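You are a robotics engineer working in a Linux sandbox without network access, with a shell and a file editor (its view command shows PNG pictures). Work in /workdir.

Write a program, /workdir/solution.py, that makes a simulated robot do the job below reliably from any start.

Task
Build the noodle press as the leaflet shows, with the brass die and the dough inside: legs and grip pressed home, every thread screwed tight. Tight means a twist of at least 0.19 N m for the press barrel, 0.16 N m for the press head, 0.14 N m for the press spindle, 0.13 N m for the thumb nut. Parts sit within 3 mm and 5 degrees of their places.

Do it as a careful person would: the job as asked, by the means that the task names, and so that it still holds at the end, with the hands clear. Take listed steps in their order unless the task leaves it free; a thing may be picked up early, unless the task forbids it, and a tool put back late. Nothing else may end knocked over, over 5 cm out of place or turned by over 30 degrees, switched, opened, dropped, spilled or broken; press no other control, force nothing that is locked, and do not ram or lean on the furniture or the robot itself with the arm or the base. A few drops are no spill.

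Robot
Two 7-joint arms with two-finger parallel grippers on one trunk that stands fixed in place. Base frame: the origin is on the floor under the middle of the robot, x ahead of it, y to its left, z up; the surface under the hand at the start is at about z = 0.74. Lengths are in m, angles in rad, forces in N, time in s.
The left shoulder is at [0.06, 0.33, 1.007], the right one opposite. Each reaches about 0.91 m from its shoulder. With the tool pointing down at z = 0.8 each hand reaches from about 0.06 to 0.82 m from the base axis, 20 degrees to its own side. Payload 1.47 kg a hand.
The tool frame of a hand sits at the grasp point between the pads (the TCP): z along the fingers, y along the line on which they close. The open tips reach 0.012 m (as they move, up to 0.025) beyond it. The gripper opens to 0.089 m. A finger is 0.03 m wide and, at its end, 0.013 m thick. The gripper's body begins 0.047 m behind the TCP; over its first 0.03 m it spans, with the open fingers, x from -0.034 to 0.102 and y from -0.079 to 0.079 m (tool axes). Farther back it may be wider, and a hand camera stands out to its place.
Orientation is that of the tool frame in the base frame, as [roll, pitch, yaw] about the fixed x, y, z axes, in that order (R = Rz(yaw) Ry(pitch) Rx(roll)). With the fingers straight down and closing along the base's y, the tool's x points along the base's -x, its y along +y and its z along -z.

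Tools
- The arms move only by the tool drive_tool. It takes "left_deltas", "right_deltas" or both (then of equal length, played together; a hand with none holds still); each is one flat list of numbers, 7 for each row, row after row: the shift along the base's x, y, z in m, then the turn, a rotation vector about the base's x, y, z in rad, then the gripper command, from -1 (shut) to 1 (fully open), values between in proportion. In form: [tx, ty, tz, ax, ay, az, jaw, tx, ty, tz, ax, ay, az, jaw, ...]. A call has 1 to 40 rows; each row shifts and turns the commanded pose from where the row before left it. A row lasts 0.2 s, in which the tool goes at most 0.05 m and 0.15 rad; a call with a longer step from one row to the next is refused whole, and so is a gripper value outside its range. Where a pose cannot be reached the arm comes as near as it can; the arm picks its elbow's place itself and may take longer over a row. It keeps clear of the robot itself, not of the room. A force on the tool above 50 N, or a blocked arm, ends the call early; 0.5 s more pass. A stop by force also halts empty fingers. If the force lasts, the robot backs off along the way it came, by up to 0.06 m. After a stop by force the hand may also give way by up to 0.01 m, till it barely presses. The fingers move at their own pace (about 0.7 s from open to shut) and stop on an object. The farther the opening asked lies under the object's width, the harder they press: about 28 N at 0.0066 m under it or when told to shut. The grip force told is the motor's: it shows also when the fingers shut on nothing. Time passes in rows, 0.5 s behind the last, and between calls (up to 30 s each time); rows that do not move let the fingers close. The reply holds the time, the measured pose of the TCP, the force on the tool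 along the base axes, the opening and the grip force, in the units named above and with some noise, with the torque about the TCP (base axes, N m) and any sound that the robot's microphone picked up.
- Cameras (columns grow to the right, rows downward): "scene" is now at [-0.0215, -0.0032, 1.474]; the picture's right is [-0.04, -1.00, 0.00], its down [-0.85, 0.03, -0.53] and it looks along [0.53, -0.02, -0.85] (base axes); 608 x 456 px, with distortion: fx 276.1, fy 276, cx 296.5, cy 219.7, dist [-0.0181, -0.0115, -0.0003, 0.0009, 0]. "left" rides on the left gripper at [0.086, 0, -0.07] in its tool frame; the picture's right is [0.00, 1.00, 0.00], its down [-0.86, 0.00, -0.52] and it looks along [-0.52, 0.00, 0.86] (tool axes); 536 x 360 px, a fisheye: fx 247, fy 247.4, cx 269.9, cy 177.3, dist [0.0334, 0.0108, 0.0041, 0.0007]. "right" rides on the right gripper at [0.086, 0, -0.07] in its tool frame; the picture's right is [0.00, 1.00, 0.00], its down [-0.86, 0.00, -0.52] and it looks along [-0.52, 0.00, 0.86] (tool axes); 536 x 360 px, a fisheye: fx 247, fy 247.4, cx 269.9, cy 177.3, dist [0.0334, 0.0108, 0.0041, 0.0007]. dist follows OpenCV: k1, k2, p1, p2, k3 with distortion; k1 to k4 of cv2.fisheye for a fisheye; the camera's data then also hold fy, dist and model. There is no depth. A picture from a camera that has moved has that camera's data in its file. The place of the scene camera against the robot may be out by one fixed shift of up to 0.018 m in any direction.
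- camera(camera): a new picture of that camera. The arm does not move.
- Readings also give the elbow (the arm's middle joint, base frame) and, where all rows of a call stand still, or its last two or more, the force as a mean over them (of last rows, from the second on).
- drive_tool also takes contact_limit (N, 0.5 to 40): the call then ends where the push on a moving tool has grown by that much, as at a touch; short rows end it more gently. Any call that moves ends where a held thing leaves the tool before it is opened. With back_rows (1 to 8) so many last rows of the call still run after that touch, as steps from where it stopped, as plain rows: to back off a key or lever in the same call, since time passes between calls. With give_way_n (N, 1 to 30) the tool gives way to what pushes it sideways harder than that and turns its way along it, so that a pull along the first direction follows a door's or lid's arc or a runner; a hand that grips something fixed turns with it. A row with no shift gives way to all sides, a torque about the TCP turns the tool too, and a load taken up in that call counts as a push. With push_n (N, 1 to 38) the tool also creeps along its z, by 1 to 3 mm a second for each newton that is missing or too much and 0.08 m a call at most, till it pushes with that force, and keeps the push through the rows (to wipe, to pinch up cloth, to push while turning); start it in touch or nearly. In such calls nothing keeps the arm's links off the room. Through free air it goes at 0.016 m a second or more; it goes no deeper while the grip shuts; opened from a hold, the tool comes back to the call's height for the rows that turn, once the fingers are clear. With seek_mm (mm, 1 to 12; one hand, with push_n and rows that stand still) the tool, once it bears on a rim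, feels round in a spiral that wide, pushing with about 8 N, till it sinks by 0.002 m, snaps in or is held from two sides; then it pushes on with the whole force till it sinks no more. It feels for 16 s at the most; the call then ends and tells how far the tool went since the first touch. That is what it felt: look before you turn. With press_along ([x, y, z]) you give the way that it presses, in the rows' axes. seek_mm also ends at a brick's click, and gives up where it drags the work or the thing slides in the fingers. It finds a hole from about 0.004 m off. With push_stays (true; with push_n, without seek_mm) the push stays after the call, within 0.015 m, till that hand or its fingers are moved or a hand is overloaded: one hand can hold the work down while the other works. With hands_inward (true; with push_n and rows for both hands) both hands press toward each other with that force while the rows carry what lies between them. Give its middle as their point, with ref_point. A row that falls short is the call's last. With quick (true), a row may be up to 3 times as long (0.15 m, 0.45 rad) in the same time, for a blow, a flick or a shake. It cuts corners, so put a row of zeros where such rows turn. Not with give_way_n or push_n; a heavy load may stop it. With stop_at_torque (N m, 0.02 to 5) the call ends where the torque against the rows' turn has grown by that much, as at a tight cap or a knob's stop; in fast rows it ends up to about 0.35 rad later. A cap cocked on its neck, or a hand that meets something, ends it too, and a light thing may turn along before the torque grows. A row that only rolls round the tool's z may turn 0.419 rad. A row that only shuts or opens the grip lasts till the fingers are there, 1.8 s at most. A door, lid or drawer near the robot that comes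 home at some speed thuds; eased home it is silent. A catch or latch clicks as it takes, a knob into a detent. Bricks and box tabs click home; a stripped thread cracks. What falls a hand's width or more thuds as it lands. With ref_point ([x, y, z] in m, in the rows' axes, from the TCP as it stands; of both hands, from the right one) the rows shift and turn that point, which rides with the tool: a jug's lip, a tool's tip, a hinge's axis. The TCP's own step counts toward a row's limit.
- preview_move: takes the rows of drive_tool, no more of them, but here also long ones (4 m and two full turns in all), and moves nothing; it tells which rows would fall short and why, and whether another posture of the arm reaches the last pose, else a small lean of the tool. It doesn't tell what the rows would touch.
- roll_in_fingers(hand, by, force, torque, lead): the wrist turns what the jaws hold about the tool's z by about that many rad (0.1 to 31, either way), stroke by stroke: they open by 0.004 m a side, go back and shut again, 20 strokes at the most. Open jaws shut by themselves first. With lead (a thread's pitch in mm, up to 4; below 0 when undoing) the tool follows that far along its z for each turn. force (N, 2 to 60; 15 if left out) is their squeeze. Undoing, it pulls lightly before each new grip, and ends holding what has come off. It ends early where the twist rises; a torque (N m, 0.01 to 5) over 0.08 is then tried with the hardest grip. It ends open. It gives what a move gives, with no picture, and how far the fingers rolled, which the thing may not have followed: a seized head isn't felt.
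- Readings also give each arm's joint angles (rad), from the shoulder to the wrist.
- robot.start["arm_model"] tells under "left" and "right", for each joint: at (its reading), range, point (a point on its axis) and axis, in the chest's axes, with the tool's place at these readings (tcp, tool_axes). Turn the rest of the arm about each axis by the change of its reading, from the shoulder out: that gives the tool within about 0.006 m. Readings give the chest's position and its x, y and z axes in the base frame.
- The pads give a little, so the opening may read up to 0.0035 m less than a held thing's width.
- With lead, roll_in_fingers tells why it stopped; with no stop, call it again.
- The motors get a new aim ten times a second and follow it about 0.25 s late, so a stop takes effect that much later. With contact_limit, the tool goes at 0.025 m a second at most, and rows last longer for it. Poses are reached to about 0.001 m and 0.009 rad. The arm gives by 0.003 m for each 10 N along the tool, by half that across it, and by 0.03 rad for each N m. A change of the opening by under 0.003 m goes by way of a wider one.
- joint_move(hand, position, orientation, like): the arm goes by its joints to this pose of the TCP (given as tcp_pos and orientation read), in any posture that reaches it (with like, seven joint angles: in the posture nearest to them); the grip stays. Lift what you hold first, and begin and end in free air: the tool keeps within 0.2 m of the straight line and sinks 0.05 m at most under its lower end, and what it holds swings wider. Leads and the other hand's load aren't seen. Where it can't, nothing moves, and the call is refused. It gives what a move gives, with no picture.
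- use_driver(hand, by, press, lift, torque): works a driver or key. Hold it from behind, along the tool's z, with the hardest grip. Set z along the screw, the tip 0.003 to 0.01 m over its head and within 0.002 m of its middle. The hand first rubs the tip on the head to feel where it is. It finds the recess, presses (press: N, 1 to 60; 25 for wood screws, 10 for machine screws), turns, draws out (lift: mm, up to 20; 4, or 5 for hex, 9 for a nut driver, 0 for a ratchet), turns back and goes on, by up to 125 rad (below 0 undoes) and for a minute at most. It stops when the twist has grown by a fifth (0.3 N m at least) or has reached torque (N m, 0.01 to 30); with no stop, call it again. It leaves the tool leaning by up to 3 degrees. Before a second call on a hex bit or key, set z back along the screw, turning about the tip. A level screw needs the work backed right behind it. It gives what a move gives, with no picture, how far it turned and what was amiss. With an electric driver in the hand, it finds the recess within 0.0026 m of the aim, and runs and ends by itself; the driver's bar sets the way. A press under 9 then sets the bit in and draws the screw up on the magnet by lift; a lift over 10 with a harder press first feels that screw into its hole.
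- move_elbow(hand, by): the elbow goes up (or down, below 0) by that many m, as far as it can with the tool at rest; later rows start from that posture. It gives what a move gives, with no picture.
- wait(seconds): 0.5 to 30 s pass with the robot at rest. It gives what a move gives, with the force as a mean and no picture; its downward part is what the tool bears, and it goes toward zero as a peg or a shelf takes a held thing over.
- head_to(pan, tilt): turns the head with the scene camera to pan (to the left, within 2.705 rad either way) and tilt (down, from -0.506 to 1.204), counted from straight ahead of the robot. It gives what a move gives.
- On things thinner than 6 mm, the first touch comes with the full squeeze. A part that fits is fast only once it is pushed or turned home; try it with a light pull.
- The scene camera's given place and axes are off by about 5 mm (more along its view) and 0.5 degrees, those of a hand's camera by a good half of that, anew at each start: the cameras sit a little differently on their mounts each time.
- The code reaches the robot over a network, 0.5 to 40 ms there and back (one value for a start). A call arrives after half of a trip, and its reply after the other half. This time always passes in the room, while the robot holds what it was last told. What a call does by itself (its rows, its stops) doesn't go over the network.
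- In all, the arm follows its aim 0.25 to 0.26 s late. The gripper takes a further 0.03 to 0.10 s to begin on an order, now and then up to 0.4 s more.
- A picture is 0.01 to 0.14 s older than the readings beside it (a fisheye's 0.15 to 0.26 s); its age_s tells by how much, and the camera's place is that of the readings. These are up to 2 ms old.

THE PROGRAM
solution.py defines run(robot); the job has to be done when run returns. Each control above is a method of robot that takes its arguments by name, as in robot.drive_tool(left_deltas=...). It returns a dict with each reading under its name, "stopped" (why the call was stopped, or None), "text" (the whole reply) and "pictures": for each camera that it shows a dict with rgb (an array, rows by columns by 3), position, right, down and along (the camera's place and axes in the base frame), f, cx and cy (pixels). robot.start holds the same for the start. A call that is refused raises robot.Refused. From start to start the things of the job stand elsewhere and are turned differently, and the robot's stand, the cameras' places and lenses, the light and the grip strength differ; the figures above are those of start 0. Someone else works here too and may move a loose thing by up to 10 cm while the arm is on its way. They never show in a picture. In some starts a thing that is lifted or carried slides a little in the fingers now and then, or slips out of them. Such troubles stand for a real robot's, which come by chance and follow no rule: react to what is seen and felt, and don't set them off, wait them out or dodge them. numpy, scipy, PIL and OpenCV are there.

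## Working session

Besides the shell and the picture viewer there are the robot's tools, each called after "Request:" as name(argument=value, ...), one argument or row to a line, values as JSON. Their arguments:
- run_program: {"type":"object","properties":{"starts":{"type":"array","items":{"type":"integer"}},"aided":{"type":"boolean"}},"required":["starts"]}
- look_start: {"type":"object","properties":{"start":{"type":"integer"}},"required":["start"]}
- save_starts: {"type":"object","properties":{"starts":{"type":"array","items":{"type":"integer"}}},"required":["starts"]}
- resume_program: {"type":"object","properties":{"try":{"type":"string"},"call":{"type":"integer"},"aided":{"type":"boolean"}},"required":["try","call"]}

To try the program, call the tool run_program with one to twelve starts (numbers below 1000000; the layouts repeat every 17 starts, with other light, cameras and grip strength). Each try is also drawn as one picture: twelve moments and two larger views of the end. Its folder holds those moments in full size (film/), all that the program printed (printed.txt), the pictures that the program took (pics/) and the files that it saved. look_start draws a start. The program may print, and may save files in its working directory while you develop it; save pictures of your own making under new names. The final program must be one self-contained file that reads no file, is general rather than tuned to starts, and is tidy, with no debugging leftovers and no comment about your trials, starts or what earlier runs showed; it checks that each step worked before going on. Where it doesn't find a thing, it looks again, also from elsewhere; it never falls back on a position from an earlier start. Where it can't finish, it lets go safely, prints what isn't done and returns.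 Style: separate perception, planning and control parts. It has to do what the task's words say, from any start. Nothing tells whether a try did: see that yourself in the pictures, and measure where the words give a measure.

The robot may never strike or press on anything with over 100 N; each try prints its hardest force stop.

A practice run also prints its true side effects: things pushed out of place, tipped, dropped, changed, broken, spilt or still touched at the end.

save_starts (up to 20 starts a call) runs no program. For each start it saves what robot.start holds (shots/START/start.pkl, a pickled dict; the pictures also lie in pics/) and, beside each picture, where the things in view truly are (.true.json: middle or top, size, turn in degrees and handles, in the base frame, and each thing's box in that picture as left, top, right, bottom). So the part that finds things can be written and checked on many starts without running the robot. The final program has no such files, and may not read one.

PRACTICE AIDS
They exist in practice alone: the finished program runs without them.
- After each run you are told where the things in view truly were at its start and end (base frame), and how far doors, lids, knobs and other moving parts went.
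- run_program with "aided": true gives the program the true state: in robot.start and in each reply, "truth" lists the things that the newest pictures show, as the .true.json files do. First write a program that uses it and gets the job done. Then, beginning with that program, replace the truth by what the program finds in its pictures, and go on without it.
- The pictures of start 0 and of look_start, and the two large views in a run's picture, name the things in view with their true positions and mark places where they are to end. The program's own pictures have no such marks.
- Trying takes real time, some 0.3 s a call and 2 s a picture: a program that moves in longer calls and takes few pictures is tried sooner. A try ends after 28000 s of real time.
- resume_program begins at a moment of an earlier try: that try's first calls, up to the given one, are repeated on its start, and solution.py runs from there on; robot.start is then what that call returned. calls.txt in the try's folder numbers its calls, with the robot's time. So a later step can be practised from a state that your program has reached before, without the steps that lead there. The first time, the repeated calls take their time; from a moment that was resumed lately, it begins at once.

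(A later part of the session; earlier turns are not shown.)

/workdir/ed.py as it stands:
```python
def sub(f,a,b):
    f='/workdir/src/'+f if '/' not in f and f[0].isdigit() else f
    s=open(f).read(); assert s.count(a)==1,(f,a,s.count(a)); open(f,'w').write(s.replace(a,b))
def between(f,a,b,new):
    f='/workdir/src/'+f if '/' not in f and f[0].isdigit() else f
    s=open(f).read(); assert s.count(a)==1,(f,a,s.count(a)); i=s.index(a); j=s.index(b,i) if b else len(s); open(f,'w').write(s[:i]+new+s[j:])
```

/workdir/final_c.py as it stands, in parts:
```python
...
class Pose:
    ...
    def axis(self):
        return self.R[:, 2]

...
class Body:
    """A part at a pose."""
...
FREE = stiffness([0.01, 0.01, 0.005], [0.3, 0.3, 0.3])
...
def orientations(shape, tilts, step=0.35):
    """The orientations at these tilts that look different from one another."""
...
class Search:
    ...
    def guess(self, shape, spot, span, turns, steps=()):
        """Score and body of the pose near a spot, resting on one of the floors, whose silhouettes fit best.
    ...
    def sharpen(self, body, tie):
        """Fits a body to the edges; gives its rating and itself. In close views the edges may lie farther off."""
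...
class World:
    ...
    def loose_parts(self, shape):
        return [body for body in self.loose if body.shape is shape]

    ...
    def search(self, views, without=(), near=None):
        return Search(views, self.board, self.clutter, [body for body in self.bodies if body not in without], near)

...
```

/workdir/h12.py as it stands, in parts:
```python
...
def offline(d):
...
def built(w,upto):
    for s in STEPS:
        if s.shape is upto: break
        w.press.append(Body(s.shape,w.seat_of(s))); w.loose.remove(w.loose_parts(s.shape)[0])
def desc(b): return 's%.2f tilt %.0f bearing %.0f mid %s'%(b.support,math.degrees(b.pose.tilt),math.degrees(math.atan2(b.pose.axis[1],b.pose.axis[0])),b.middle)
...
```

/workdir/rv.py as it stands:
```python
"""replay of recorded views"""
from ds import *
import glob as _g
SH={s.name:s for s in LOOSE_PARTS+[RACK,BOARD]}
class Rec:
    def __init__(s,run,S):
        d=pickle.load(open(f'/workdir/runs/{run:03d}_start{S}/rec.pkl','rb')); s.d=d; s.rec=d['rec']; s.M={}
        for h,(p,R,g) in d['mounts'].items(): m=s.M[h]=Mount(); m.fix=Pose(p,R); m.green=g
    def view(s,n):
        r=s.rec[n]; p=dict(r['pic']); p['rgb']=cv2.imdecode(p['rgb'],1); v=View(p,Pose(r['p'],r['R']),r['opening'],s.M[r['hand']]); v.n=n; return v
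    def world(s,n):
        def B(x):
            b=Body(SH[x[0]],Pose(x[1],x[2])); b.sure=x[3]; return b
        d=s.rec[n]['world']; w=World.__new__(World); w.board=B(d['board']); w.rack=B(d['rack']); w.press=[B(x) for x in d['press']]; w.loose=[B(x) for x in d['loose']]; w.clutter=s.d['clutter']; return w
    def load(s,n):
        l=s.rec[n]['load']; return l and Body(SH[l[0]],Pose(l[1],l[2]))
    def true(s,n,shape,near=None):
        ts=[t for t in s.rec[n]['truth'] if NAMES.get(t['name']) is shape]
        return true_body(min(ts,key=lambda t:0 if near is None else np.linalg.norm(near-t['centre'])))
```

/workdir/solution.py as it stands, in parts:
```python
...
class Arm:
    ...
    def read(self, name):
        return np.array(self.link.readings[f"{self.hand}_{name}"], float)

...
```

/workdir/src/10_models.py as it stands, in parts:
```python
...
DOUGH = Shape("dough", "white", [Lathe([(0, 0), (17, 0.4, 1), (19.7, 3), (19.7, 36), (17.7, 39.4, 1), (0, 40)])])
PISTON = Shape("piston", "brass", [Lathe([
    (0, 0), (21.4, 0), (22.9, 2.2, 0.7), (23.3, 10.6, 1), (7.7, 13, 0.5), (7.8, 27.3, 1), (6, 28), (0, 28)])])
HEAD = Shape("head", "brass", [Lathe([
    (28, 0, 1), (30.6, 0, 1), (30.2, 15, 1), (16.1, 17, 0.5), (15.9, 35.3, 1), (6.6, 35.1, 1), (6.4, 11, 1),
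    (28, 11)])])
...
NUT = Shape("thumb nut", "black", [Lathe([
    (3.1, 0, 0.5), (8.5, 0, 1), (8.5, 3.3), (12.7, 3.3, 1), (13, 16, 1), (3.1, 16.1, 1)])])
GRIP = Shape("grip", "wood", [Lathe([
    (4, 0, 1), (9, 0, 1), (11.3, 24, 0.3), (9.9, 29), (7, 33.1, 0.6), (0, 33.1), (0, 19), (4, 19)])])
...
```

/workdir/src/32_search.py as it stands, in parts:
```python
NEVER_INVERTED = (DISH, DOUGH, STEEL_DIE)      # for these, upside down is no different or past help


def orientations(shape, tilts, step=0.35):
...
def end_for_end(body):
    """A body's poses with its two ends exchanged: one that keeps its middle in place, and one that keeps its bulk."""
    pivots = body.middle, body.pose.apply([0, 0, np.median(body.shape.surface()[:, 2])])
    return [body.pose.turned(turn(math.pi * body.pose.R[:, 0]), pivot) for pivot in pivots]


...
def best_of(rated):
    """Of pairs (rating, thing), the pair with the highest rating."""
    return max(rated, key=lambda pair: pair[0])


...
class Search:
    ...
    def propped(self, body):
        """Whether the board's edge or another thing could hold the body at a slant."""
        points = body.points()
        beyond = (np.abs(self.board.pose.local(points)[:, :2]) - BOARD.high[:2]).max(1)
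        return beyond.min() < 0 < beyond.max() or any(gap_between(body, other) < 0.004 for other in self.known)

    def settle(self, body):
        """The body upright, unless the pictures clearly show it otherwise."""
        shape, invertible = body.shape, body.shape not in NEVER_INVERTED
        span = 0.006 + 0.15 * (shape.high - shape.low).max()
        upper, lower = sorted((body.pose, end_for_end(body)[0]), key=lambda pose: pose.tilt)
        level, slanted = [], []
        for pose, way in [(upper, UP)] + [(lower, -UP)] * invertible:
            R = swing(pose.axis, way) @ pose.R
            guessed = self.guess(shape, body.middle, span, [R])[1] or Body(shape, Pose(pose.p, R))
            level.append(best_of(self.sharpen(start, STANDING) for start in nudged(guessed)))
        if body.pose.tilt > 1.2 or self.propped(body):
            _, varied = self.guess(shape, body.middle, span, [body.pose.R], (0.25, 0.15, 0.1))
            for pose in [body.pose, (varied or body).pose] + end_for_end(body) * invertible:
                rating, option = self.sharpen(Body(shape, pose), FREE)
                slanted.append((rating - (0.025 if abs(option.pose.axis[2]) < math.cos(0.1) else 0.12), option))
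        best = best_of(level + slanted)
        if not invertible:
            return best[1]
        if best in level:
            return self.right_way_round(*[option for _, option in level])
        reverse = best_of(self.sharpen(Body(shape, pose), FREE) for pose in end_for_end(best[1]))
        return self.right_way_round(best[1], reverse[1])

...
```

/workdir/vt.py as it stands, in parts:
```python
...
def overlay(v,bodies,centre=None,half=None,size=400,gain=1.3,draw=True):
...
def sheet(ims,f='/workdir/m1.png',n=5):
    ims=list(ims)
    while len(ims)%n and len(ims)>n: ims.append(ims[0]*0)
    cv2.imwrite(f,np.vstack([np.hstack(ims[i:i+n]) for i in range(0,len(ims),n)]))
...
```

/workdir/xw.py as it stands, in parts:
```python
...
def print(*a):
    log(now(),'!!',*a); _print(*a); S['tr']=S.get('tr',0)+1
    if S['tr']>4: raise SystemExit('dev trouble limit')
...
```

```bash
cd /workdir; cat src/60_build.py
```

```text
class Builder:
    """Carries out the leaflet's steps."""

    ATTEMPTS = 8
    TWIST_MARGIN = 1.5
    # Where the left hand stands for a survey: x, y and the bearing in which it looks. The right hand mirrors it.
    SURVEYS = ([(0.36, 0.44, -1.57), (0.58, 0.42, -1.57), (0.60, 0.20, 1.57), (0.36, 0.18, 1.57), (0.38, 0.10, -1.57),
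                (0.55, 0.08, -1.57)],
               [(0.33, 0.40, 0.6), (0.58, 0.44, -2.4), (0.60, 0.25, 2.4), (0.42, 0.26, -0.8), (0.33, 0.12, 0.5),
                (0.56, 0.10, 3.0)])

    def __init__(self, robot):
        self.link = Link(robot)
        self.arms = [Arm(self.link, hand) for hand in HANDS]
        self.world = self.planner = None
        self.surveys = 0
        self.last_seen = None       # where the part of the present step was last known to be

    def build(self):
        to_do = list(STEPS)
        try:
            self.get_to_know_table()
            while to_do:
                self.carry_out(to_do[0])
                to_do.pop(0)
            self.mind_dish()
            report = "The noodle press is built."
        except Exception as trouble:    # whatever it is, the hands must still let go and stand clear
            names = [step.shape.name for step in to_do] or [DISH.name]
            report = f"Stopped: {trouble}. Not in place: {', '.join(names)}."
        self.stand_clear()
        print(report)

    # Moving about

    def travel(self, arm, goal, opening=None):
        """Parks the other hand, and brings this one to a pose."""
        self.make_way(arm)
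        self.move(arm, goal, arm.opening if opening is None else opening)

    def move(self, arm, goal, opening):
        """Brings a hand to a pose, over the things in between; an empty one opens as asked on its way down."""
        ups, across, downs = self.planner.route(arm, goal, opening)
        rise, fall = ([pose for pose, _, _ in stations] for stations in (ups, downs))
        legs = [([pose for pose, _ in self.planner.sweep(arm.kinematics, start, end)[1:-1]] + [last], end)
                for (_, start, _), (last, end, _) in zip(across, across[1:])]
        if arm.load:
            arm.glide(*rise, *[pose for poses, _ in legs for pose in poses], *fall, speed=0.7)
            return
        if rise:
            arm.glide(*rise, rest=0)
        for poses, angles in legs:
            try:
                arm.swing_to(poses[-1], angles)
            except Refusal:
                arm.glide(*poses)
        arm.asked = opening
        if fall or abs(opening - arm.opening) > 0.004:
            arm.glide(*fall, goal)

    def check_reached(self, arm, goal):
        """Where an arm has stopped short of a pose, it is not sent there again."""
        if np.linalg.norm(arm.pose.p - goal.p) > 0.008 or np.linalg.norm(rotvec(arm.pose.R @ goal.R.T)) > 0.1:
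            self.planner.shortfalls.append((arm.kinematics, goal))
            raise Trouble(f"the {arm.hand} arm does not get there")

    def make_way(self, arm):
        for other in self.arms:
            if other is not arm:
                self.park(other)

    def park(self, arm):
        if arm.parked:
            return
        if self.planner:
            self.move(arm, arm.parking, arm.opening)
        else:
            arm.swing_to(arm.parking, arm.parked_angles)

    def stand_clear(self):
        """Puts down whatever is still held and parks both hands."""
        for arm in sorted(self.arms, key=lambda arm: not arm.load):
            with contextlib.suppress(Trouble):
                self.free_hand(arm)
            try:
                self.park(arm)
            except Trouble:
                with contextlib.suppress(Trouble):
                    arm.glide(arm.pose.raised(0.08), speed=0.5)

    # Looking

    def survey(self):
        """Pictures of the whole table from both hands, from other places than the last time."""
        views = []
        places = self.SURVEYS[self.surveys % len(self.SURVEYS)]
        self.surveys += 1
        for arm in [arm for arm in self.arms if not arm.load]:
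            self.make_way(arm)
            for x, y, bearing in places:
                pose = Pose([x, arm.side * y, 1.05], pointing_down(arm.side * bearing))
                if self.planner:
                    pose = self.planner.clear_above(arm, pose, WIDEST)
                    if not pose:
                        continue
                    self.travel(arm, pose, WIDEST)
                else:
                    angles = arm.kinematics.solve(pose)
                    if angles is None:
                        continue
                    with contextlib.suppress(Refusal):
                        arm.swing_to(pose, angles)
                views.append(arm.look())
        return views

    def get_to_know_table(self):
        views = self.survey()
        try:
            self.world = World(views)
        except Trouble:
            self.world = World(views + self.survey())
        self.planner = Planner(self.world, self.arms)
        for arm in reversed(self.arms):
            views += self.look_round(self.world.press[0].pose.p, arm)
        self.world.calibrate(views)

    def look_round(self, place, arm=None):
        """Close pictures of a place from several sides."""
        arm, views = arm or self.planner.nearest_arm(place), []
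        for pose in self.planner.lookouts(arm, place, WIDEST):
            self.travel(arm, pose, WIDEST)
            views.append(arm.look())
        return views

    def seek(self, shape):
        """Looks for a part that has gone astray: first where it was last, then all over the table."""
        place, self.last_seen = self.last_seen, None
        if place is not None and self.world.find_near(shape, self.look_round(place), place):
            return
        for _ in self.SURVEYS:
            self.world.revise(self.survey())
            if shape not in self.world.missing():
                return
        if not self.world.loose_parts(shape):
            raise Lost(f"the {shape.name} is not to be seen")

    # Taking a part

    def fetch(self, step):
        """Takes a step's part up, by a stop on the board if it lies badly or out of the right hand's reach."""
        for _ in range(10):
            if step.shape in self.world.missing():
                self.seek(step.shape)
            bodies = self.world.loose_parts(step.shape)
            doubtful = [body for body in bodies if not body.sure]
            if doubtful:
                self.doubt(doubtful[0])
                continue
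            move = self.planner.next_move(bodies, step)
            if not move:
                self.planner.shortfalls.clear()
                raise Trouble(f"no hand can bring the {step.shape.name} to its place")
            if not self.approach(move):
                self.doubt(move.body)
                continue
            self.take(move, step)
            if move.final:
                return move
            self.put_down(move.arm, move.target)
        raise Trouble(f"the {step.shape.name} does not stay where it was seen")

    def doubt(self, body):
        """Forgets a part's pose, so that it is looked for afresh."""
        self.world.loose.remove(body)
        self.last_seen = body.middle

    def approach(self, move):
        """Brings the open fingers round a part; false if a last look does not show it there."""
        arm, body, grasp = move.arm, move.body, move.grasp
        above = backed(body.pose @ grasp.tool, grasp.standoff)
        self.travel(arm, above, grasp.opening)
        self.check_reached(arm, above)
        if not self.world.confirm(body, [arm.look()]):
            return False
        tool = body.pose @ grasp.tool
        arm.glide(backed(tool, grasp.standoff - 0.005), rest=0)
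        touched = arm.drive(creep(tool.p - arm.pose.p, 0.004) + still(1), contact_limit=4)
        if np.linalg.norm(tool.p - arm.pose.p) < (0.003 if touched else 0.005):
            return True
        if touched:
            self.doubt(body)
            self.planner.failures.append(tool)
        else:
            self.planner.shortfalls.append((arm.kinematics, tool))
        arm.glide(backed(tool, grasp.standoff), speed=0.5)
        raise Trouble(f"the fingers do not get round the {body.shape.name}")

    def close_on(self, move):
        arm, body, grasp = move.arm, move.body, move.grasp
        arm.set_opening(0)
        if not -0.0045 < arm.opening - grasp.width < 0.005:
            self.doubt(body)
            self.planner.failures.append(arm.pose)
            arm.set_opening(grasp.opening)
            arm.glide(backed(arm.pose, grasp.standoff), speed=0.5)
            raise Trouble(f"the fingers did not close on the {body.shape.name} as they should")
        planned = grasp.tool.inverse()
        arm.load, arm.grasp, arm.snapped = body, grasp, False
        arm.grip = planned.shifted((arm.pose.local(body.pose.p) - planned.p) * [1, 0, 1])
        self.world.loose.remove(body)

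    def take(self, move, step):
        arm, body = move.arm, move.body
        self.close_on(move)
        if body.threaded:
            arm.roll(-2 * math.pi * (step.rest / MM / step.pitch + 1), step.pitch, 2 * self.TWIST_MARGIN * step.twist)
            arm.set_opening(0)
            body.threaded = False
        out = body.pose.axis if body.shape in SLENDER and body.pose.tilt < 0.8 else UP
        arm.glide(arm.pose.shifted(0.03 * out), speed=0.5, rest=0)
        inland = self.planner.way_inland(arm)
        if inland:
            arm.glide(*inland, speed=0.6, rest=0)

    def bring_over(self, arm, target, height, keen=False):
        """Carries the load over a target, and measures there how it sits in the fingers; gives the view."""
        above = arm.tool_for(target).raised(height)
        self.travel(arm, above)
        self.check_reached(arm, above)
        body, view = arm.load, arm.look()
        body.pose = arm.load_pose
        self.world.cover([body])
        arm.grip = measure_grip(body, arm.grip, view, keen or body.shape is DISH)
        body.pose = arm.load_pose
        return view

    def let_go(self, arm):
        """Opens the fingers a little and draws them off the part."""
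        body, arm.load = arm.load, None
        body.pose = arm.load_pose
        self.last_seen = body.middle
        arm.set_opening(arm.grasp.loosened)
        arm.glide(backed(arm.pose, arm.grasp.standoff), speed=0.5)
        return body

    def put_down(self, arm, target):
        """Sets the load on the board."""
        self.bring_over(arm, target, Planner.HOVER)
        body = arm.load
        target = Pose(target.p, swing(body.pose.axis, target.axis) @ body.pose.R)
        arm.glide(arm.tool_for(target).raised(0.008), speed=0.5, rest=0)
        arm.drive(creep(-0.014 * UP, 0.002), contact_limit=2)
        self.let_go(arm)
        body.pose = resting(body.shape, np.r_[body.middle[:2], self.world.board.top[2]], target.R)
        body.sure = target.tilt < 0.02
        self.world.loose.append(body)

    def free_hand(self, arm):
        """Sets any load on a free spot or, with no way there, on whatever lies under it."""
        try:
            if arm.load:
                self.put_down(arm, self.planner.spot_for_load(arm))
        except Trouble:
            if not arm.load:
                raise
            arm.drive(creep((TABLE - arm.pose.p[2]) * UP, 0.005), contact_limit=3)
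            self.let_go(arm)

    # Fitting a part

    def carry_out(self, step):
        """Does a step; after a mishap it frees the hands, looks at how things stand and tries again."""
        self.last_seen = None
        for attempt in range(self.ATTEMPTS):
            try:
                if not (attempt and self.recover(step, attempt)):
                    self.fit(step)
                return
            except Lost:
                raise
            except Trouble as trouble:
                print(f"Fitting the {step.shape.name}: {trouble}.")
                if isinstance(trouble, Slip):
                    self.last_seen = np.r_[trouble.place[:2], TABLE + 0.03]
        raise Trouble(f"the {step.shape.name} could not be fitted")

    def recover(self, step, attempt):
        """True if the part turns out to lie in its place already."""
        for arm in self.arms:
            self.free_hand(arm)
        body = Body(step.shape, self.world.seat_of(step))
        body.threaded = step.joint == "screwed"
        astray = self.last_seen is not None and step.shape in self.world.missing()
        if astray and np.linalg.norm((self.last_seen - body.pose.p)[:2]) < 0.04:
            if step.joint == "let in" and self.tamp(self.planner.nearest_arm(body.top), body, step):
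                return True
            seen = self.see_at_seat(body, step, self.look_round(body.middle))
            if seen and self.sits(seen, body) and step.joint == "laid" and body.shape is not CRANK:
                self.world.press.append(body)
                return True
            if seen:
                self.world.loose.append(seen)
        if attempt % 2 == 0:
            self.world.revise(self.survey())
        return False

    def fit(self, step):
        move = self.fetch(step)
        arm = move.arm
        self.insert(move, step)
        if step.joint == "pressed":
            self.press_home(arm, step)
        if step.joint == "screwed":
            arm = self.screw_tight(move, step)
        body = self.let_go(arm)
        if not (step.joint == "let in" and self.tamp(arm, body, step)):
            self.check_fitted(body, step, [arm.look()])

    def insert(self, move, step):
        """Lowers the load into its seat as far as it goes without pressing or turning."""
        arm, body = move.arm, move.body
        target, hover, surveyed = move.target, step.entry - step.rest + Planner.HOVER, False
        for attempt in range(3):
            view = self.bring_over(arm, target, hover, keen=attempt > 0)
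            if not self.world.locate_press([view], [body]) and not surveyed:
                on_base, surveyed = self.world.press[0].pose.inverse() @ target, True
                self.world.find_press(self.survey())
                view = self.bring_over(arm, self.world.press[0].pose @ on_base, hover)
                self.world.locate_press([view], [body])
            seat = self.world.seat_of(step, [view], [body])
            R = swing(body.pose.axis, UP) @ body.pose.R
            if body.shape in FITTING_TURN:
                R = yaw_turn(-wrap(Pose(R=R).yaw - seat.yaw, FITTING_TURN[body.shape])) @ R
            target = Pose(seat.p + step.rest * UP, R)
            above = step.entry - step.rest + 0.005
            arm.glide(arm.tool_for(target).raised(above), speed=0.5, rest=0)
            beyond = 0.0 if step.joint == "let in" else 0.004
            touched = arm.drive(creep(-(above + beyond) * UP, 0.002), give_way_n=2, contact_limit=5)
            if body.shape is DISH:      # held by its rim, it bears no push; the ring on the base guides it in
                return
            if touched and not arm.snapped and arm.load_pose.p[2] > target.p[2] + 0.002:
                arm.drive(still(4), push_n=8, seek_mm=3, press_along=[0, 0, -1])
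                if step.joint == "let in":      # deeper in the barrel, the fingers have no room to open
                    arm.glide(arm.pose.raised(max(0.0, target.p[2] - arm.load_pose.p[2])), speed=0.3)
            if arm.snapped or arm.load_pose.p[2] < target.p[2] + 0.003:
                return
            arm.glide(arm.pose.raised(0.015), speed=0.4, rest=0)
        raise Trouble("it does not go in")

    def tamp(self, arm, body, step):
        """Nudges a part down the barrel with the shut fingertips; true if they feel its top at the right height."""
        body.pose = self.world.seat_of(step)
        R = swing(arm.pose.axis, -UP) @ arm.pose.R
        on_top = Pose(body.top + tip_reach(0) * UP, R)
        outside = Pose(self.world.fitted(BARREL).top + (tip_reach(0) + 0.03) * UP, R)
        self.travel(arm, outside, 0.0)
        if arm.opening > 0.005:
            raise Trouble("the fingers do not shut")
        for x, y in (0, 0), (0.005, 0), (-0.005, 0), (0, 0.006), (0, -0.006), (0, 0):
            arm.glide(on_top.shifted(R @ [x, y, 0]).raised(0.02), speed=0.5)
            arm.drive(creep(-0.026 * UP, 0.002), contact_limit=5)
            if arm.pose.p[2] > on_top.p[2] + 0.0015:
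                arm.drive(still(4), push_n=12)
            excess = arm.pose.p[2] - on_top.p[2]
            arm.glide(arm.pose.raised(0.02 - excess), speed=0.5, rest=0)
            if excess < 0.0015:
                break
        arm.glide(outside, speed=0.5)
        if -0.004 < excess < 0.0015 or excess > 0 and body.shape is DOUGH:      # the piston may yet right the dough
            self.world.press.append(body)
        return body in self.world.press

    def press_home(self, arm, step):
        """Pushes until the part is heard to snap in."""
        for force in (10, 13, 16):
            if not arm.snapped:
                arm.drive(still(4), push_n=force, press_along=[0, 0, -1])
        if not arm.snapped:
            arm.glide(arm.pose.raised(step.entry + 0.008), speed=0.2)
            raise Trouble("it does not snap home")

    def screw_tight(self, move, step):
        """Turns the part until it twice bears the twist asked for; gives the arm that holds it."""
        arm, body = move.arm, move.body
        seat = self.world.seat_of(step)
        if arm.pose.axis[2] > -math.cos(0.1):
            self.let_go(arm)
            body.pose, body.sure = seat.raised(step.rest), True
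            self.world.loose.append(body)
            move = self.planner.regrasp(body)
            if not move or not self.approach(move):
                raise Trouble("it cannot be gripped along its axis")
            self.close_on(move)
            arm = move.arm
        straight = Grasp(body.shape, PINCHES[body.shape][0])
        on_seat = Pose(seat.p + straight.tool.p, swing(arm.pose.axis, -UP) @ arm.pose.R)
        turns, tight, body.threaded = 0.0, 0, True
        while tight < 2 and turns < step.rest / MM / step.pitch + 4:
            if turns or np.linalg.norm((arm.pose.p - on_seat.p)[:2]) > 0.002:
                arm.asked = arm.grasp.loosened
                arm.drive(still(not turns))
                arm.glide(on_seat.raised(max(0.0, step.rest - turns * step.pitch * MM) * (not tight)))
            rolled, stopped = arm.roll(0.6 if tight else 4 * math.pi, step.pitch, self.TWIST_MARGIN * step.twist)
            turns += rolled / (2 * math.pi) + 0.01
            if stopped and "twist" not in stopped:
                break
            tight = tight + 1 if stopped else 0
        if tight < 2:
            self.let_go(arm)
            raise Trouble("its thread does not draw tight")
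        return arm

    # Checking

    def see_at_seat(self, body, step, views):
        """The part as the views show it at its seat, or None; the body itself is put where it ought to be."""
        self.world.locate_press(views, [body])
        seat = self.world.seat_of(step)
        yaw = Pose(R=swing(body.pose.axis, UP) @ body.pose.R).yaw
        body.pose = Pose(seat.p, yaw_turn(yaw - wrap(yaw - seat.yaw, COLLAR.period) * (body.shape is COLLAR)))
        seen = self.world.measure_fitted(body, step, views)
        seen.sure, seen.threaded = True, body.threaded
        return seen if seen.support > 0.47 else None

    @staticmethod
    def sits(seen, body):
        aside, above = np.linalg.norm((seen.middle - body.middle)[:2]), seen.middle[2] - body.middle[2]
        if body.shape is CRANK:
            return abs(above) < 0.008 and seen.pose.tilt < CRANK_DROOP + 0.09
        return aside < 0.0027 and -0.004 < above < (0.0015 if body.shape is DISH else 0.0025) and seen.pose.tilt < 0.07

    def check_fitted(self, body, step, views):
        """Looks whether the part sits in its place; from then on it counts as a part of the press."""
        seen = self.see_at_seat(body, step, views)
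        if not (seen and self.sits(seen, body)) or body.shape is SPINDLE:
            self.world.loose.append(body)
            try:
                views = views + self.look_round(body.top)
            finally:
                self.world.loose.remove(body)
            seen = self.see_at_seat(body, step, views)
        if not seen:
            raise Trouble("it is not to be seen in its place")
        if not self.sits(seen, body):
            self.world.loose.append(seen)
            raise Trouble("it does not sit down in its place")
        self.world.press.append(body)
        if body.shape is SPINDLE:
            self.world.measure_turn(body, views, np.arange(6) * SPINDLE.period / 6)
        if body.shape is NUT:
            self.world.measure_turn(self.world.fitted(CRANK), views, (-0.1, -0.05, 0.0, 0.05, 0.1))

    def mind_dish(self):
        """A part that fell may have knocked the dish out of its ring: looks, and pushes it back."""
        step = next(step for step in STEPS if step.shape is DISH)
        dish = self.world.fitted(DISH)
        for _ in range(self.ATTEMPTS):
            views = self.look_round(dish.middle)
            self.world.locate_press(views)
            dish.pose = self.world.seat_of(step)
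            seen = self.world.measure_dish(views)
            away = (seen.middle - dish.middle) * [1, 1, 0]
            if seen.support < 0.4:
                raise Trouble("the dish is not to be seen")
            if np.linalg.norm(away) < 0.003:
                return
            dish.pose = seen.pose
            arm, (outside, start, end) = self.planner.push_on(dish, away)
            self.travel(arm, outside, 0.0)
            arm.glide(start, speed=0.4)
            arm.drive(creep(end.p - arm.pose.p, 0.002), contact_limit=3)
            arm.glide(start, outside, speed=0.4)
        raise Trouble("the dish does not go back into its ring")


def run(robot):
    Builder(robot).build()
```

```bash
cd /workdir; export OMP_NUM_THREADS=1 OPENBLAS_NUM_THREADS=1; grep -n -i -A6 "^NUT" src/10_models.py; cat > h13.py <<'E'
from h12 import *
w,get=offline('runs/035_start232'); built(w,NUT); n=w.loose_parts(NUT)[0]; w.loose.remove(n)
ims=[]
for ns,place in (((388,392,394),(0.48,0.07,0.76)),((462,466,468),(0.48,0.07,0.76))):
    vs=[get(k) for k in ns]
    s=w.search(vs,(),np.array(place))
    res=[]
    t0=time.time()
    for R in orientations(NUT,np.arange(0,math.pi+0.1,math.pi/4),0.6):
        sc,b=s.guess(NUT,np.array([0.4795,0.066,0.76]),0.008,[R])
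        d0=desc(b)
        r,b=s.sharpen(b,FREE)
        res.append((r,sc,d0,b))
    res.sort(key=lambda x:-x[0]); print(time.time()-t0,len(res))
    for r,sc,d0,b in res[:8]: print('%.2f guess %.2f'%(r,sc),d0,'->',desc(b))
    for v in vs: ims+=[overlay(v,[res[0][3]],size=260,gain=2.5,draw=False),overlay(v,[res[0][3]],size=260,gain=2.5)]
sheet(ims,n=6)
E
python3 h13.py
```

```text
229:NUT = Shape("thumb nut", "black", [Lathe([
230-    (3.1, 0, 0.5), (8.5, 0, 1), (8.5, 3.3), (12.7, 3.3, 1), (13, 16, 1), (3.1, 16.1, 1)])])
231-GRIP = Shape("grip", "wood", [Lathe([
232-    (4, 0, 1), (9, 0, 1), (11.3, 24, 0.3), (9.9, 29), (7, 33.1, 0.6), (0, 33.1), (0, 19), (4, 19)])])
233-RACK = Shape("rack", "brown", [Block((-30, -135, 0), (30, 135, 30))], math.pi)
234-RACK_HOLES = 15 * MM     # the height of the floors of its holes
235-BOARD = Shape("board", "green", [Block((-175, -430, 0), (175, 430, 10), weight=0.4)], math.pi)
2.3323917388916016 26
0.74 guess 0.71 s0.00 tilt 90 bearing -36 mid [0.4775 0.066  0.7629] -> s0.70 tilt 91 bearing -29 mid [0.4779 0.0665 0.7617]
0.69 guess 0.67 s0.00 tilt 90 bearing 0 mid [0.4775 0.066  0.7629] -> s0.60 tilt 89 bearing -26 mid [0.478  0.0663 0.7615]
0.68 guess 0.67 s0.00 tilt 90 bearing 144 mid [0.4795 0.066  0.7629] -> s0.60 tilt 89 bearing 151 mid [0.4806 0.065  0.7615]
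0.58 guess 0.69 s0.00 tilt 45 bearing -51 mid [0.4795 0.066  0.7616] -> s0.41 tilt 38 bearing -57 mid [0.4796 0.0664 0.7608]
0.57 guess 0.65 s0.00 tilt 45 bearing 154 mid [0.4795 0.066  0.7616] -> s0.41 tilt 34 bearing 164 mid [0.4799 0.0656 0.7602]
0.57 guess 0.65 s0.00 tilt 45 bearing 103 mid [0.4795 0.064  0.7616] -> s0.41 tilt 35 bearing 89 mid [0.4797 0.0648 0.7596]
0.56 guess 0.66 s0.00 tilt 90 bearing 180 mid [0.4795 0.066  0.7629] -> s0.39 tilt 98 bearing 173 mid [0.4813 0.0658 0.7619]
0.56 guess 0.66 s0.00 tilt 135 bearing 154 mid [0.4815 0.066  0.7639] -> s0.38 tilt 143 bearing 143 mid [0.4807 0.0655 0.7626]
2.2810921669006348 26
0.74 guess 0.70 s0.00 tilt 90 bearing -36 mid [0.4775 0.066  0.7629] -> s0.71 tilt 91 bearing -29 mid [0.4782 0.0664 0.7618]
0.67 guess 0.67 s0.00 tilt 90 bearing 144 mid [0.4795 0.066  0.7629] -> s0.59 tilt 87 bearing 151 mid [0.4806 0.065  0.7615]
0.59 guess 0.67 s0.00 tilt 90 bearing 0 mid [0.4775 0.066  0.7629] -> s0.45 tilt 83 bearing -23 mid [0.4793 0.0656 0.7611]
0.58 guess 0.68 s0.00 tilt 45 bearing -51 mid [0.4795 0.066  0.7616] -> s0.43 tilt 36 bearing -49 mid [0.4798 0.0665 0.7609]
0.58 guess 0.66 s0.00 tilt 90 bearing 180 mid [0.4795 0.066  0.7629] -> s0.42 tilt 93 bearing 161 mid [0.4813 0.0654 0.7614]
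0.54 guess 0.67 s0.00 tilt 135 bearing 0 mid [0.4775 0.066  0.7639] -> s0.39 tilt 136 bearing 8 mid [0.4785 0.0652 0.7634]
0.54 guess 0.67 s0.00 tilt 135 bearing 154 mid [0.4815 0.066  0.7639] -> s0.37 tilt 144 bearing 149 mid [0.4811 0.0651 0.7634]
0.54 guess 0.65 s0.00 tilt 45 bearing 154 mid [0.4795 0.066  0.7616] -> s0.37 tilt 33 bearing 166 mid [0.4797 0.0657 0.7601]
```

View /workdir/m1.png

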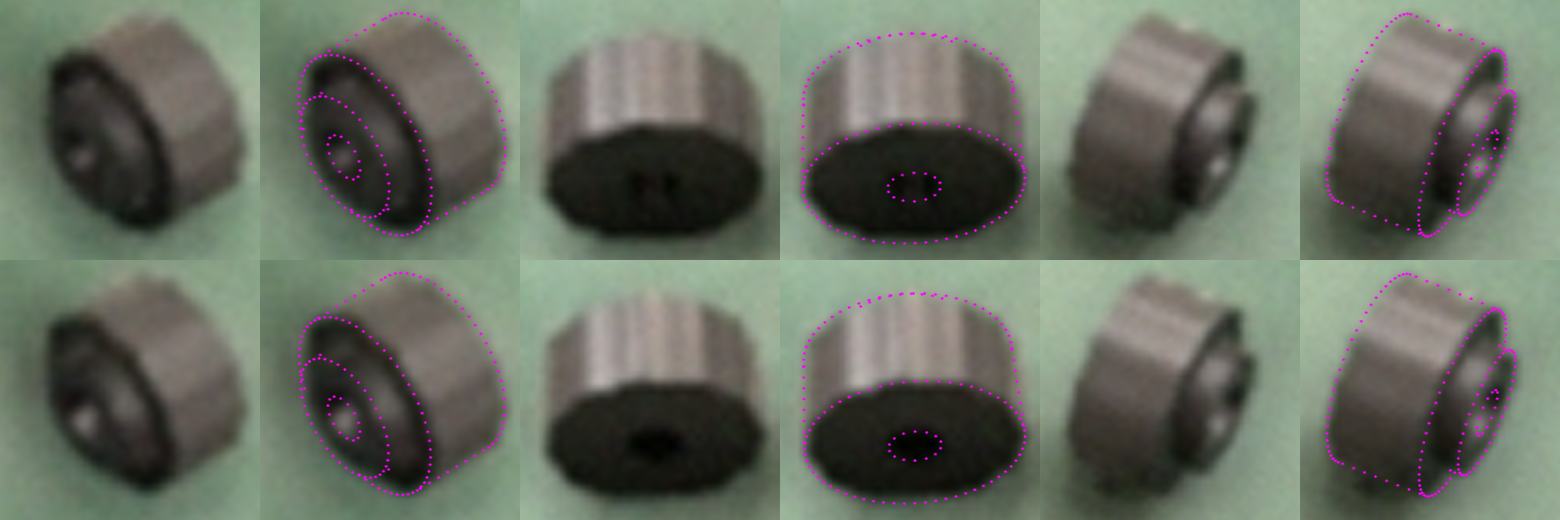

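```bash
cd /workdir; export OMP_NUM_THREADS=1 OPENBLAS_NUM_THREADS=1; ls runs/*/rec.pkl | wc -l; (time python3 g24.py 20) > g24_before.txt 2>&1; cat g24_before.txt; grep -n "period" src/10_models.py
```

```text
76
81 v0 brass die s0.75 e1.1 tilt 180/180 2s. | 81 v19 brass die NONE true tilt 31 [0.476, -0.033, 0.842]
....
... | 85 v56 dough s0.44 e6.2 tilt 38/93 1s..
83 v19 leg s0.73 e0.9 tilt 120/119 4s. | 83 v36 dish s0.39 e278.9 tilt 76/0 2s....
. | 82 v49 dough s0.66 e0.8 tilt 79/98 2s.....
... | 81 v47 brass die s0.74 e0.3 tilt 180/180 1s.
. | 76 v60 head s0.73 e1.2 tilt 127/126 2s.......
73 v34 collar s0.57 e31.6 tilt 180/179 6s.......
.. | 67 v57 dough s0.56 e1.2 tilt 0/180 1s...
.....
.......
...... | 66 v111 crank NONE true tilt 90 [0.211, -0.252, 0.009]
.
.
.

.
. | 123 v28 thumb nut s0.52 e1.0 tilt 180/180 1s..


. | 120 v28 thumb nut s0.49 e0.3 tilt 180/180 1s.
65 v19 leg s0.68 e143.1 tilt 90/0 4s......
......
60 v22 leg s0.70 e63.2 tilt 95/19 4s....
....
57 v19 leg s0.76 e91.9 tilt 0/0 3s | 57 v22 leg s0.60 e25.3 tilt 0/0 1s......
......
..... | 54 v103 thumb nut s0.64 e1.3 tilt 180/180 2s.
.....
.
..
...
.
.
..
....
.


...
...
..
.
..
.
....
.
...
....
.
.
..
.
.
..
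..











real	3m28.872s
user	6m43.624s
sys	0m5.634s
115:    def __init__(self, name, colour, solids, period=0.0, mirror=False):
117:        self.period = period    # the turn about z after which it looks alike; 0 for a round part
122:        self.middle = np.array([0, 0, self.height / 2]) if period < 6 else (self.low + self.high) / 2
```

```bash
cd /workdir; export OMP_NUM_THREADS=1 OPENBLAS_NUM_THREADS=1; cat > e1.py <<'E'
from ed import *
sub('src/32_search.py','''        if body.pose.tilt > 1.2 or self.propped(body):
            _, varied = self.guess(shape, body.middle, span, [body.pose.R], (0.25, 0.15, 0.1))
            for pose in [body.pose, (varied or body).pose] + end_for_end(body) * invertible:
                rating, option = self.sharpen(Body(shape, pose), FREE)
                slanted.append((rating - (0.025 if abs(option.pose.axis[2]) < math.cos(0.1) else 0.12), option))
        best = best_of(level + slanted)
''','''        if body.pose.tilt > 1.2 or self.propped(body):
            _, varied = self.guess(shape, body.middle, span, [body.pose.R], (0.25, 0.15, 0.1))
            poses = [body.pose, (varied or body).pose] + end_for_end(body) * invertible
            slanted += [self.at_a_slant(Body(shape, pose)) for pose in poses]
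        if self.near is not None and shape in SQUAT and best_of(level + slanted)[1].support < 0.55:
            lying = [self.guess(shape, body.middle, span, [R])[1] for R in orientations(shape, [math.pi / 2], 0.5)]
            slanted += [self.at_a_slant(option) for option in lying if option]
        best = best_of(level + slanted)
''')
sub('src/32_search.py','''    def settle(self, body):
''','''    def at_a_slant(self, body):
        """Fits a body with its tilt free; the rating is marked down, and more so if it comes out level after all."""
        rating, body = self.sharpen(body, FREE)
        return rating - (0.025 if abs(body.pose.axis[2]) < math.cos(0.1) else 0.12), body

    def settle(self, body):
''')
sub('src/32_search.py','''or past help
''','''or past help
SQUAT = (DOUGH, PISTON, HEAD, NUT, GRIP)       # their silhouettes are much alike whichever way they lie
''')
E
python3 e1.py; sed -n 165,250p src/10_models.py; python3 h12.py; (time python3 g24.py 20) > g24_after.txt 2>&1; diff <(sed 's/ [0-9]*s\b//g' g24_before.txt) <(sed 's/ [0-9]*s\b//g' g24_after.txt)
```

```text
        return self._samples["surface"]

    def coloured(self):
        """Points that fill the silhouette in which the part shows its colour."""
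        return self.surface() * [1, 1, 0] + self.height * UP if self.mirror else self.surface()

    def hides(self, points, eye, skip=1.0 * MM):
        """Which points, in the part's frame, its solid hides from the eye."""
        ways = unit(eye - points)
        with np.errstate(divide="ignore", invalid="ignore"):
            near, far = np.sort([(self.low - points) / ways, (self.high - points) / ways], axis=0)
        enter = np.maximum(np.nanmax(near, 1), skip)
        leave = np.minimum(np.nanmin(far, 1), np.linalg.norm(eye - points, axis=1))
        hidden, through = np.zeros(len(points), bool), leave > enter
        if through.any():
            lengths = (leave - enter)[through]
            shares = np.linspace(0, 1, int(np.clip(lengths.max() / (1.2 * MM), 4, 70)), dtype=np.float32)
            steps = (enter[through, None] + lengths[:, None] * shares).astype(np.float32)
            rays = points[through, None].astype(np.float32) + steps[..., None] * ways[through, None].astype(np.float32)
            hidden[through] = self.inside(rays).any(1)
        return hidden


THIRDS = [i * 2 * math.pi / 3 for i in range(3)]
LEG_CIRCLE = 71.8
LEG_PLACES = [(LEG_CIRCLE * math.cos(a), LEG_CIRCLE * math.sin(a)) for a in THIRDS]
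CRANK_ARM = 61.0
CUP = [(0, 0), (22.5, 0.1, 1), (23.2, 1), (23.2, 18, 1), (21.7, 18.1, 1), (21.5, 2.8, 0.3), (0, 2.8)]
SOCKET = [(5.4, 8), (11.4, 8), (11.4, 9, 0.4), (10.6, 25.8, 1), (5.4, 25.6, 1.5)]

SOCKETS = Shape("sockets", "red", [Lathe(SOCKET, at) for at in LEG_PLACES], THIRDS[1])
BASE = Shape("base", "red", [
    Lathe([(0, 0), (92, 0.5, 0.3), (92, 8, 1), (46, 8.6, 0.4), (46, 13, 0.6), (43, 13.2, 1), (43, 8, 0.4),
           (0, 8)]), *SOCKETS.solids], THIRDS[1])
BASE_PLATE = 8 * MM     # the thickness of its plate
LEG = Shape("leg", "brass", [Lathe([
    (0, 0), (5, 0, 1), (5, 15), (9.5, 15, 1), (9.5, 17.5, 0.3), (7.9, 24), (7.9, 65), (9.2, 70), (9.2, 74.9, 1.5),
    (3.8, 74.9, 0.5), (3.8, 86), (2.2, 89.7, 1), (0, 89.7)])])
DISH = Shape("dish", "steel", [Lathe([(0, 0), (41.4, 0), (53, 25.5, 1), (50.8, 25.5), (41, 3.2, 0.5), (0, 2)])],
             mirror=True)
COLLAR = Shape("collar", "brass", [
    Lathe([(19.4, 0, 0.5), (33.8, 0, 0.5), (34, 8, 1), (26.8, 8, 0.3), (26.6, 17, 1), (24.5, 17, 1), (24.5, 7.5, 0.3),
           (19.4, 7.5, 1)]),
    *[Block((31, -5.8, 0), (63, 5.8, 7.3), a, weight=0.7) for a in THIRDS],
    *[Lathe([(4.6, 0, 0.3), (11, 0, 0.5), (11, 8, 1), (4.6, 8, 1.5)], at) for at in LEG_PLACES]], THIRDS[1])
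DIE = Shape("brass die", "brass", [Lathe(CUP)])
STEEL_DIE = Shape("steel die", "steel", [Lathe(CUP)], mirror=True)
BARREL = Shape("barrel", "brass", [Lathe([
    (28, 0, 1), (30.8, 0, 1), (31, 12, 1), (27.2, 15.3, 0.5), (26.3, 65), (26.7, 66), (26.7, 74.9, 1), (24.6, 75, 1),
    (24.3, 9.5, 0.5), (28, 9.5)])])
DOUGH = Shape("dough", "white", [Lathe([(0, 0), (17, 0.4, 1), (19.7, 3), (19.7, 36), (17.7, 39.4, 1), (0, 40)])])
PISTON = Shape("piston", "brass", [Lathe([
    (0, 0), (21.4, 0), (22.9, 2.2, 0.7), (23.3, 10.6, 1), (7.7, 13, 0.5), (7.8, 27.3, 1), (6, 28), (0, 28)])])
HEAD = Shape("head", "brass", [Lathe([
    (28, 0, 1), (30.6, 0, 1), (30.2, 15, 1), (16.1, 17, 0.5), (15.9, 35.3, 1), (6.6, 35.1, 1), (6.4, 11, 1),
    (28, 11)])])
SPINDLE = Shape("spindle", "steel", [
    Lathe([(0, 0), (4.6, 0, 0.5), (5.9, 1), (5.9, 56.9), (14, 56.9, 1), (14, 71, 1), (2.9, 71), (2.9, 92), (2, 92.9, 1),
           (0, 93)]),
    Block((-4.3, -4.3, 71), (4.3, 4.3, 81))], math.pi / 2)
CRANK = Shape("crank", "brass", [
    Block((-10.9, -10.9, 0), (10.9, 10.9, 10.8)), Block((10, -5.7, 0), (68.5, 5.7, 10.7)),
    Block((-4.9, -4.9, 0), (4.9, 4.9, 10.8), hole=True),
    Lathe([(0, 9), (3.8, 9), (3.8, 11, 0.5), (3.8, 26), (2.9, 29.2, 1), (0, 29.2)], (CRANK_ARM, 0))], 2 * math.pi)
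NUT = Shape("thumb nut", "black", [Lathe([
    (3.1, 0, 0.5), (8.5, 0, 1), (8.5, 3.3), (12.7, 3.3, 1), (13, 16, 1), (3.1, 16.1, 1)])])
GRIP = Shape("grip", "wood", [Lathe([
    (4, 0, 1), (9, 0, 1), (11.3, 24, 0.3), (9.9, 29), (7, 33.1, 0.6), (0, 33.1), (0, 19), (4, 19)])])
RACK = Shape("rack", "brown", [Block((-30, -135, 0), (30, 135, 30))], math.pi)
RACK_HOLES = 15 * MM     # the height of the floors of its holes
BOARD = Shape("board", "green", [Block((-175, -430, 0), (175, 430, 10), weight=0.4)], math.pi)
LOOSE_PARTS = [BASE, DISH, COLLAR, LEG, LEG, LEG, BARREL, HEAD, PISTON, DIE, CRANK, DOUGH, STEEL_DIE, SPINDLE, NUT,
               GRIP]


class Step:
    """A step of the leaflet: a part goes to its seat on a parent. Places and heights are in mm.

    entry: the height over the seat at which the two first overlap.
    rest: the height over the seat at which the part is let go, or at which its thread begins.
    joint: "laid", "let in" (it sinks the rest of the way by itself), "pressed" or "screwed".
    """

    def __init__(self, shape, parent, seat, entry, joint="laid", rest=0.0, pitch=0.0, twist=0.0):
        self.shape, self.parent, self.joint = shape, parent, joint
        self.seat, self.entry, self.rest = Pose(np.array(seat) * MM), entry * MM, rest * MM
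survey s0.00 tilt 54 bearing -174 mid [ 0.2759 -0.1848  0.752 ]
(341, 346, 350) ['s0.61 tilt 51 bearing -174 mid [ 0.2755 -0.1848  0.7521]']
(362, 364, 368) ['s0.65 tilt 91 bearing -134 mid [ 0.2714 -0.1803  0.7525]']
(388, 392, 394) ['s0.70 tilt 91 bearing -28 mid [0.4779 0.0665 0.7617]']
(403, 407, 409) ['s0.72 tilt 91 bearing -29 mid [0.4779 0.0665 0.7616]']
(417, 421, 423) ['s0.74 tilt 91 bearing -29 mid [0.4778 0.0666 0.7615]']
(462, 466, 468) ['s0.71 tilt 91 bearing -29 mid [0.4781 0.0664 0.7618]']
3c3
< ... | 85 v56 dough s0.44 e6.2 tilt 38/93..
---
> ... | 85 v56 dough s0.76 e1.4 tilt 86/93..
68,70c68,70
< real	3m28.872s
< user	6m43.624s
< sys	0m5.634s
---
> real	4m30.089s
> user	8m43.073s
> sys	0m6.963s
```

```bash
cd /workdir; cat src/*.py > solution.py; cp solution.py final_d.py; python3 -c "import ast;ast.parse(open('solution.py').read())"; awk 'length>120' solution.py | wc -l; wc -l solution.py
```

```text
0
2479 solution.py
```

Request:
run_program(
  starts=[232],
)

```text
start 232: the program ran to its end; ended at 1136 s after 367 calls; force stops 0; side effects: none; picture: runs/036_start232/film.png
truly, at the start (base frame, m): press base middle [0.351, -0.036, 0.763], turned 84.0 degrees; noodle dish middle [0.345, 0.322, 0.763], turned 36.0 degrees; three-armed collar middle [0.366, 0.156, 0.758], turned 9.0 degrees; brass die middle [0.335, -0.442, 0.759], turned 1.0 degrees; rice dough middle [0.344, -0.342, 0.77], turned 4.0 degrees; piston middle [0.479, -0.396, 0.764], turned -147.0 degrees; crank middle [0.295, -0.263, 0.764], turned 7.0 degrees; press leg middle [0.58, 0.35, 0.81], turned -90.0 degrees; press leg middle [0.58, 0.28, 0.81], turned -90.0 degrees; press leg middle [0.58, 0.21, 0.81], turned -90.0 degrees; press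 barrel middle [0.516, -0.178, 0.787], turned 71.0 degrees; press head middle [0.573, -0.399, 0.767], turned 140.0 degrees; press spindle middle [0.617, 0.128, 0.796], turned 20.0 degrees; thumb nut middle [0.276, -0.185, 0.752], turned 42.0 degrees; wooden grip middle [0.498, -0.296, 0.766], turned 78.0 degrees; wooden block middle [0.58, 0.245, 0.765], turned -90.0 degrees
truly, at the end (base frame, m): press base middle [0.351, -0.036, 0.763], turned 83.0 degrees; noodle dish middle [0.35, -0.035, 0.773], turned -15.0 degrees; three-armed collar middle [0.362, -0.021, 0.845], turned -37.0 degrees; crank middle [0.324, -0.025, 1.003], turned 159.0 degrees; press leg middle [0.28, -0.027, 0.807], turned 174.0 degrees; press leg middle [0.38, -0.102, 0.807], turned -142.0 degrees; press leg middle [0.394, 0.022, 0.807], turned -82.0 degrees; press barrel middle [0.352, -0.035, 0.882], turned 94.0 degrees; press head middle [0.352, -0.035, 0.927], turned -157.0 degrees; press spindle middle [0.352, -0.035, 0.963], turned -19.0 degrees; thumb nut middle [0.351, -0.035, 1.007], turned 134.0 degrees; wooden grip middle [0.294, -0.014, 1.016], turned 132.0 degrees; orange t-shirt middle [0.388, 0.562, 0.778]; steel die middle [0.425, -0.185, 0.759], turned -90.0 degrees; blue plastic basin middle [0.495, 0.557, 0.765], turned -90.0 degrees
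The noodle press is built.
```

```bash
cd /workdir; ls -la --time-style=full-iso runs/036_start232 | head; uptime; ps aux --sort=-%cpu | head -5
```

```text
total 1440
drwxr-xr-x   4 agent agent    4096 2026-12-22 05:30:27.157287870 +0000 .
drwxr-xr-x 155 agent agent    4096 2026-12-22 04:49:53.261203988 +0000 ..
-rw-r--r--   1 agent agent    8111 1970-01-01 00:00:00.000000000 +0000 calls.txt
drwxr-xr-x   2 agent agent    4096 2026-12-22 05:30:27.101287868 +0000 film
-rw-r--r--   1 agent agent 1318685 1970-01-01 00:00:00.000000000 +0000 film.png
drwxr-xr-x   2 agent agent    4096 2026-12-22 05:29:14.010859958 +0000 pics
-rw-r--r--   1 agent agent      27 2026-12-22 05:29:21.417285604 +0000 printed.txt
-rw-r--r--   1 agent agent  125531 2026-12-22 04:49:53.269861312 +0000 solution.py
 05:30:57 up  4:39,  0 users,  load average: 0.01, 0.02, 0.08
USER       PID %CPU %MEM    VSZ   RSS TTY      STAT START   TIME COMMAND
root         1  0.6  0.3  67704 13344 ?        S<Ll 00:51   1:50 /process_api --firecracker-init --addr 0.0.0.0:2024 --max-ws-buffer-size 32768 --block-local-connections --log-vsock-port 5002 --control-vsock-port 5001 --listen-vsock-port 2024 --tcp-readiness-only --auth-required
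root      4483  0.1  0.0      0     0 ?        I    05:29   0:00 [kdamond.0]
```

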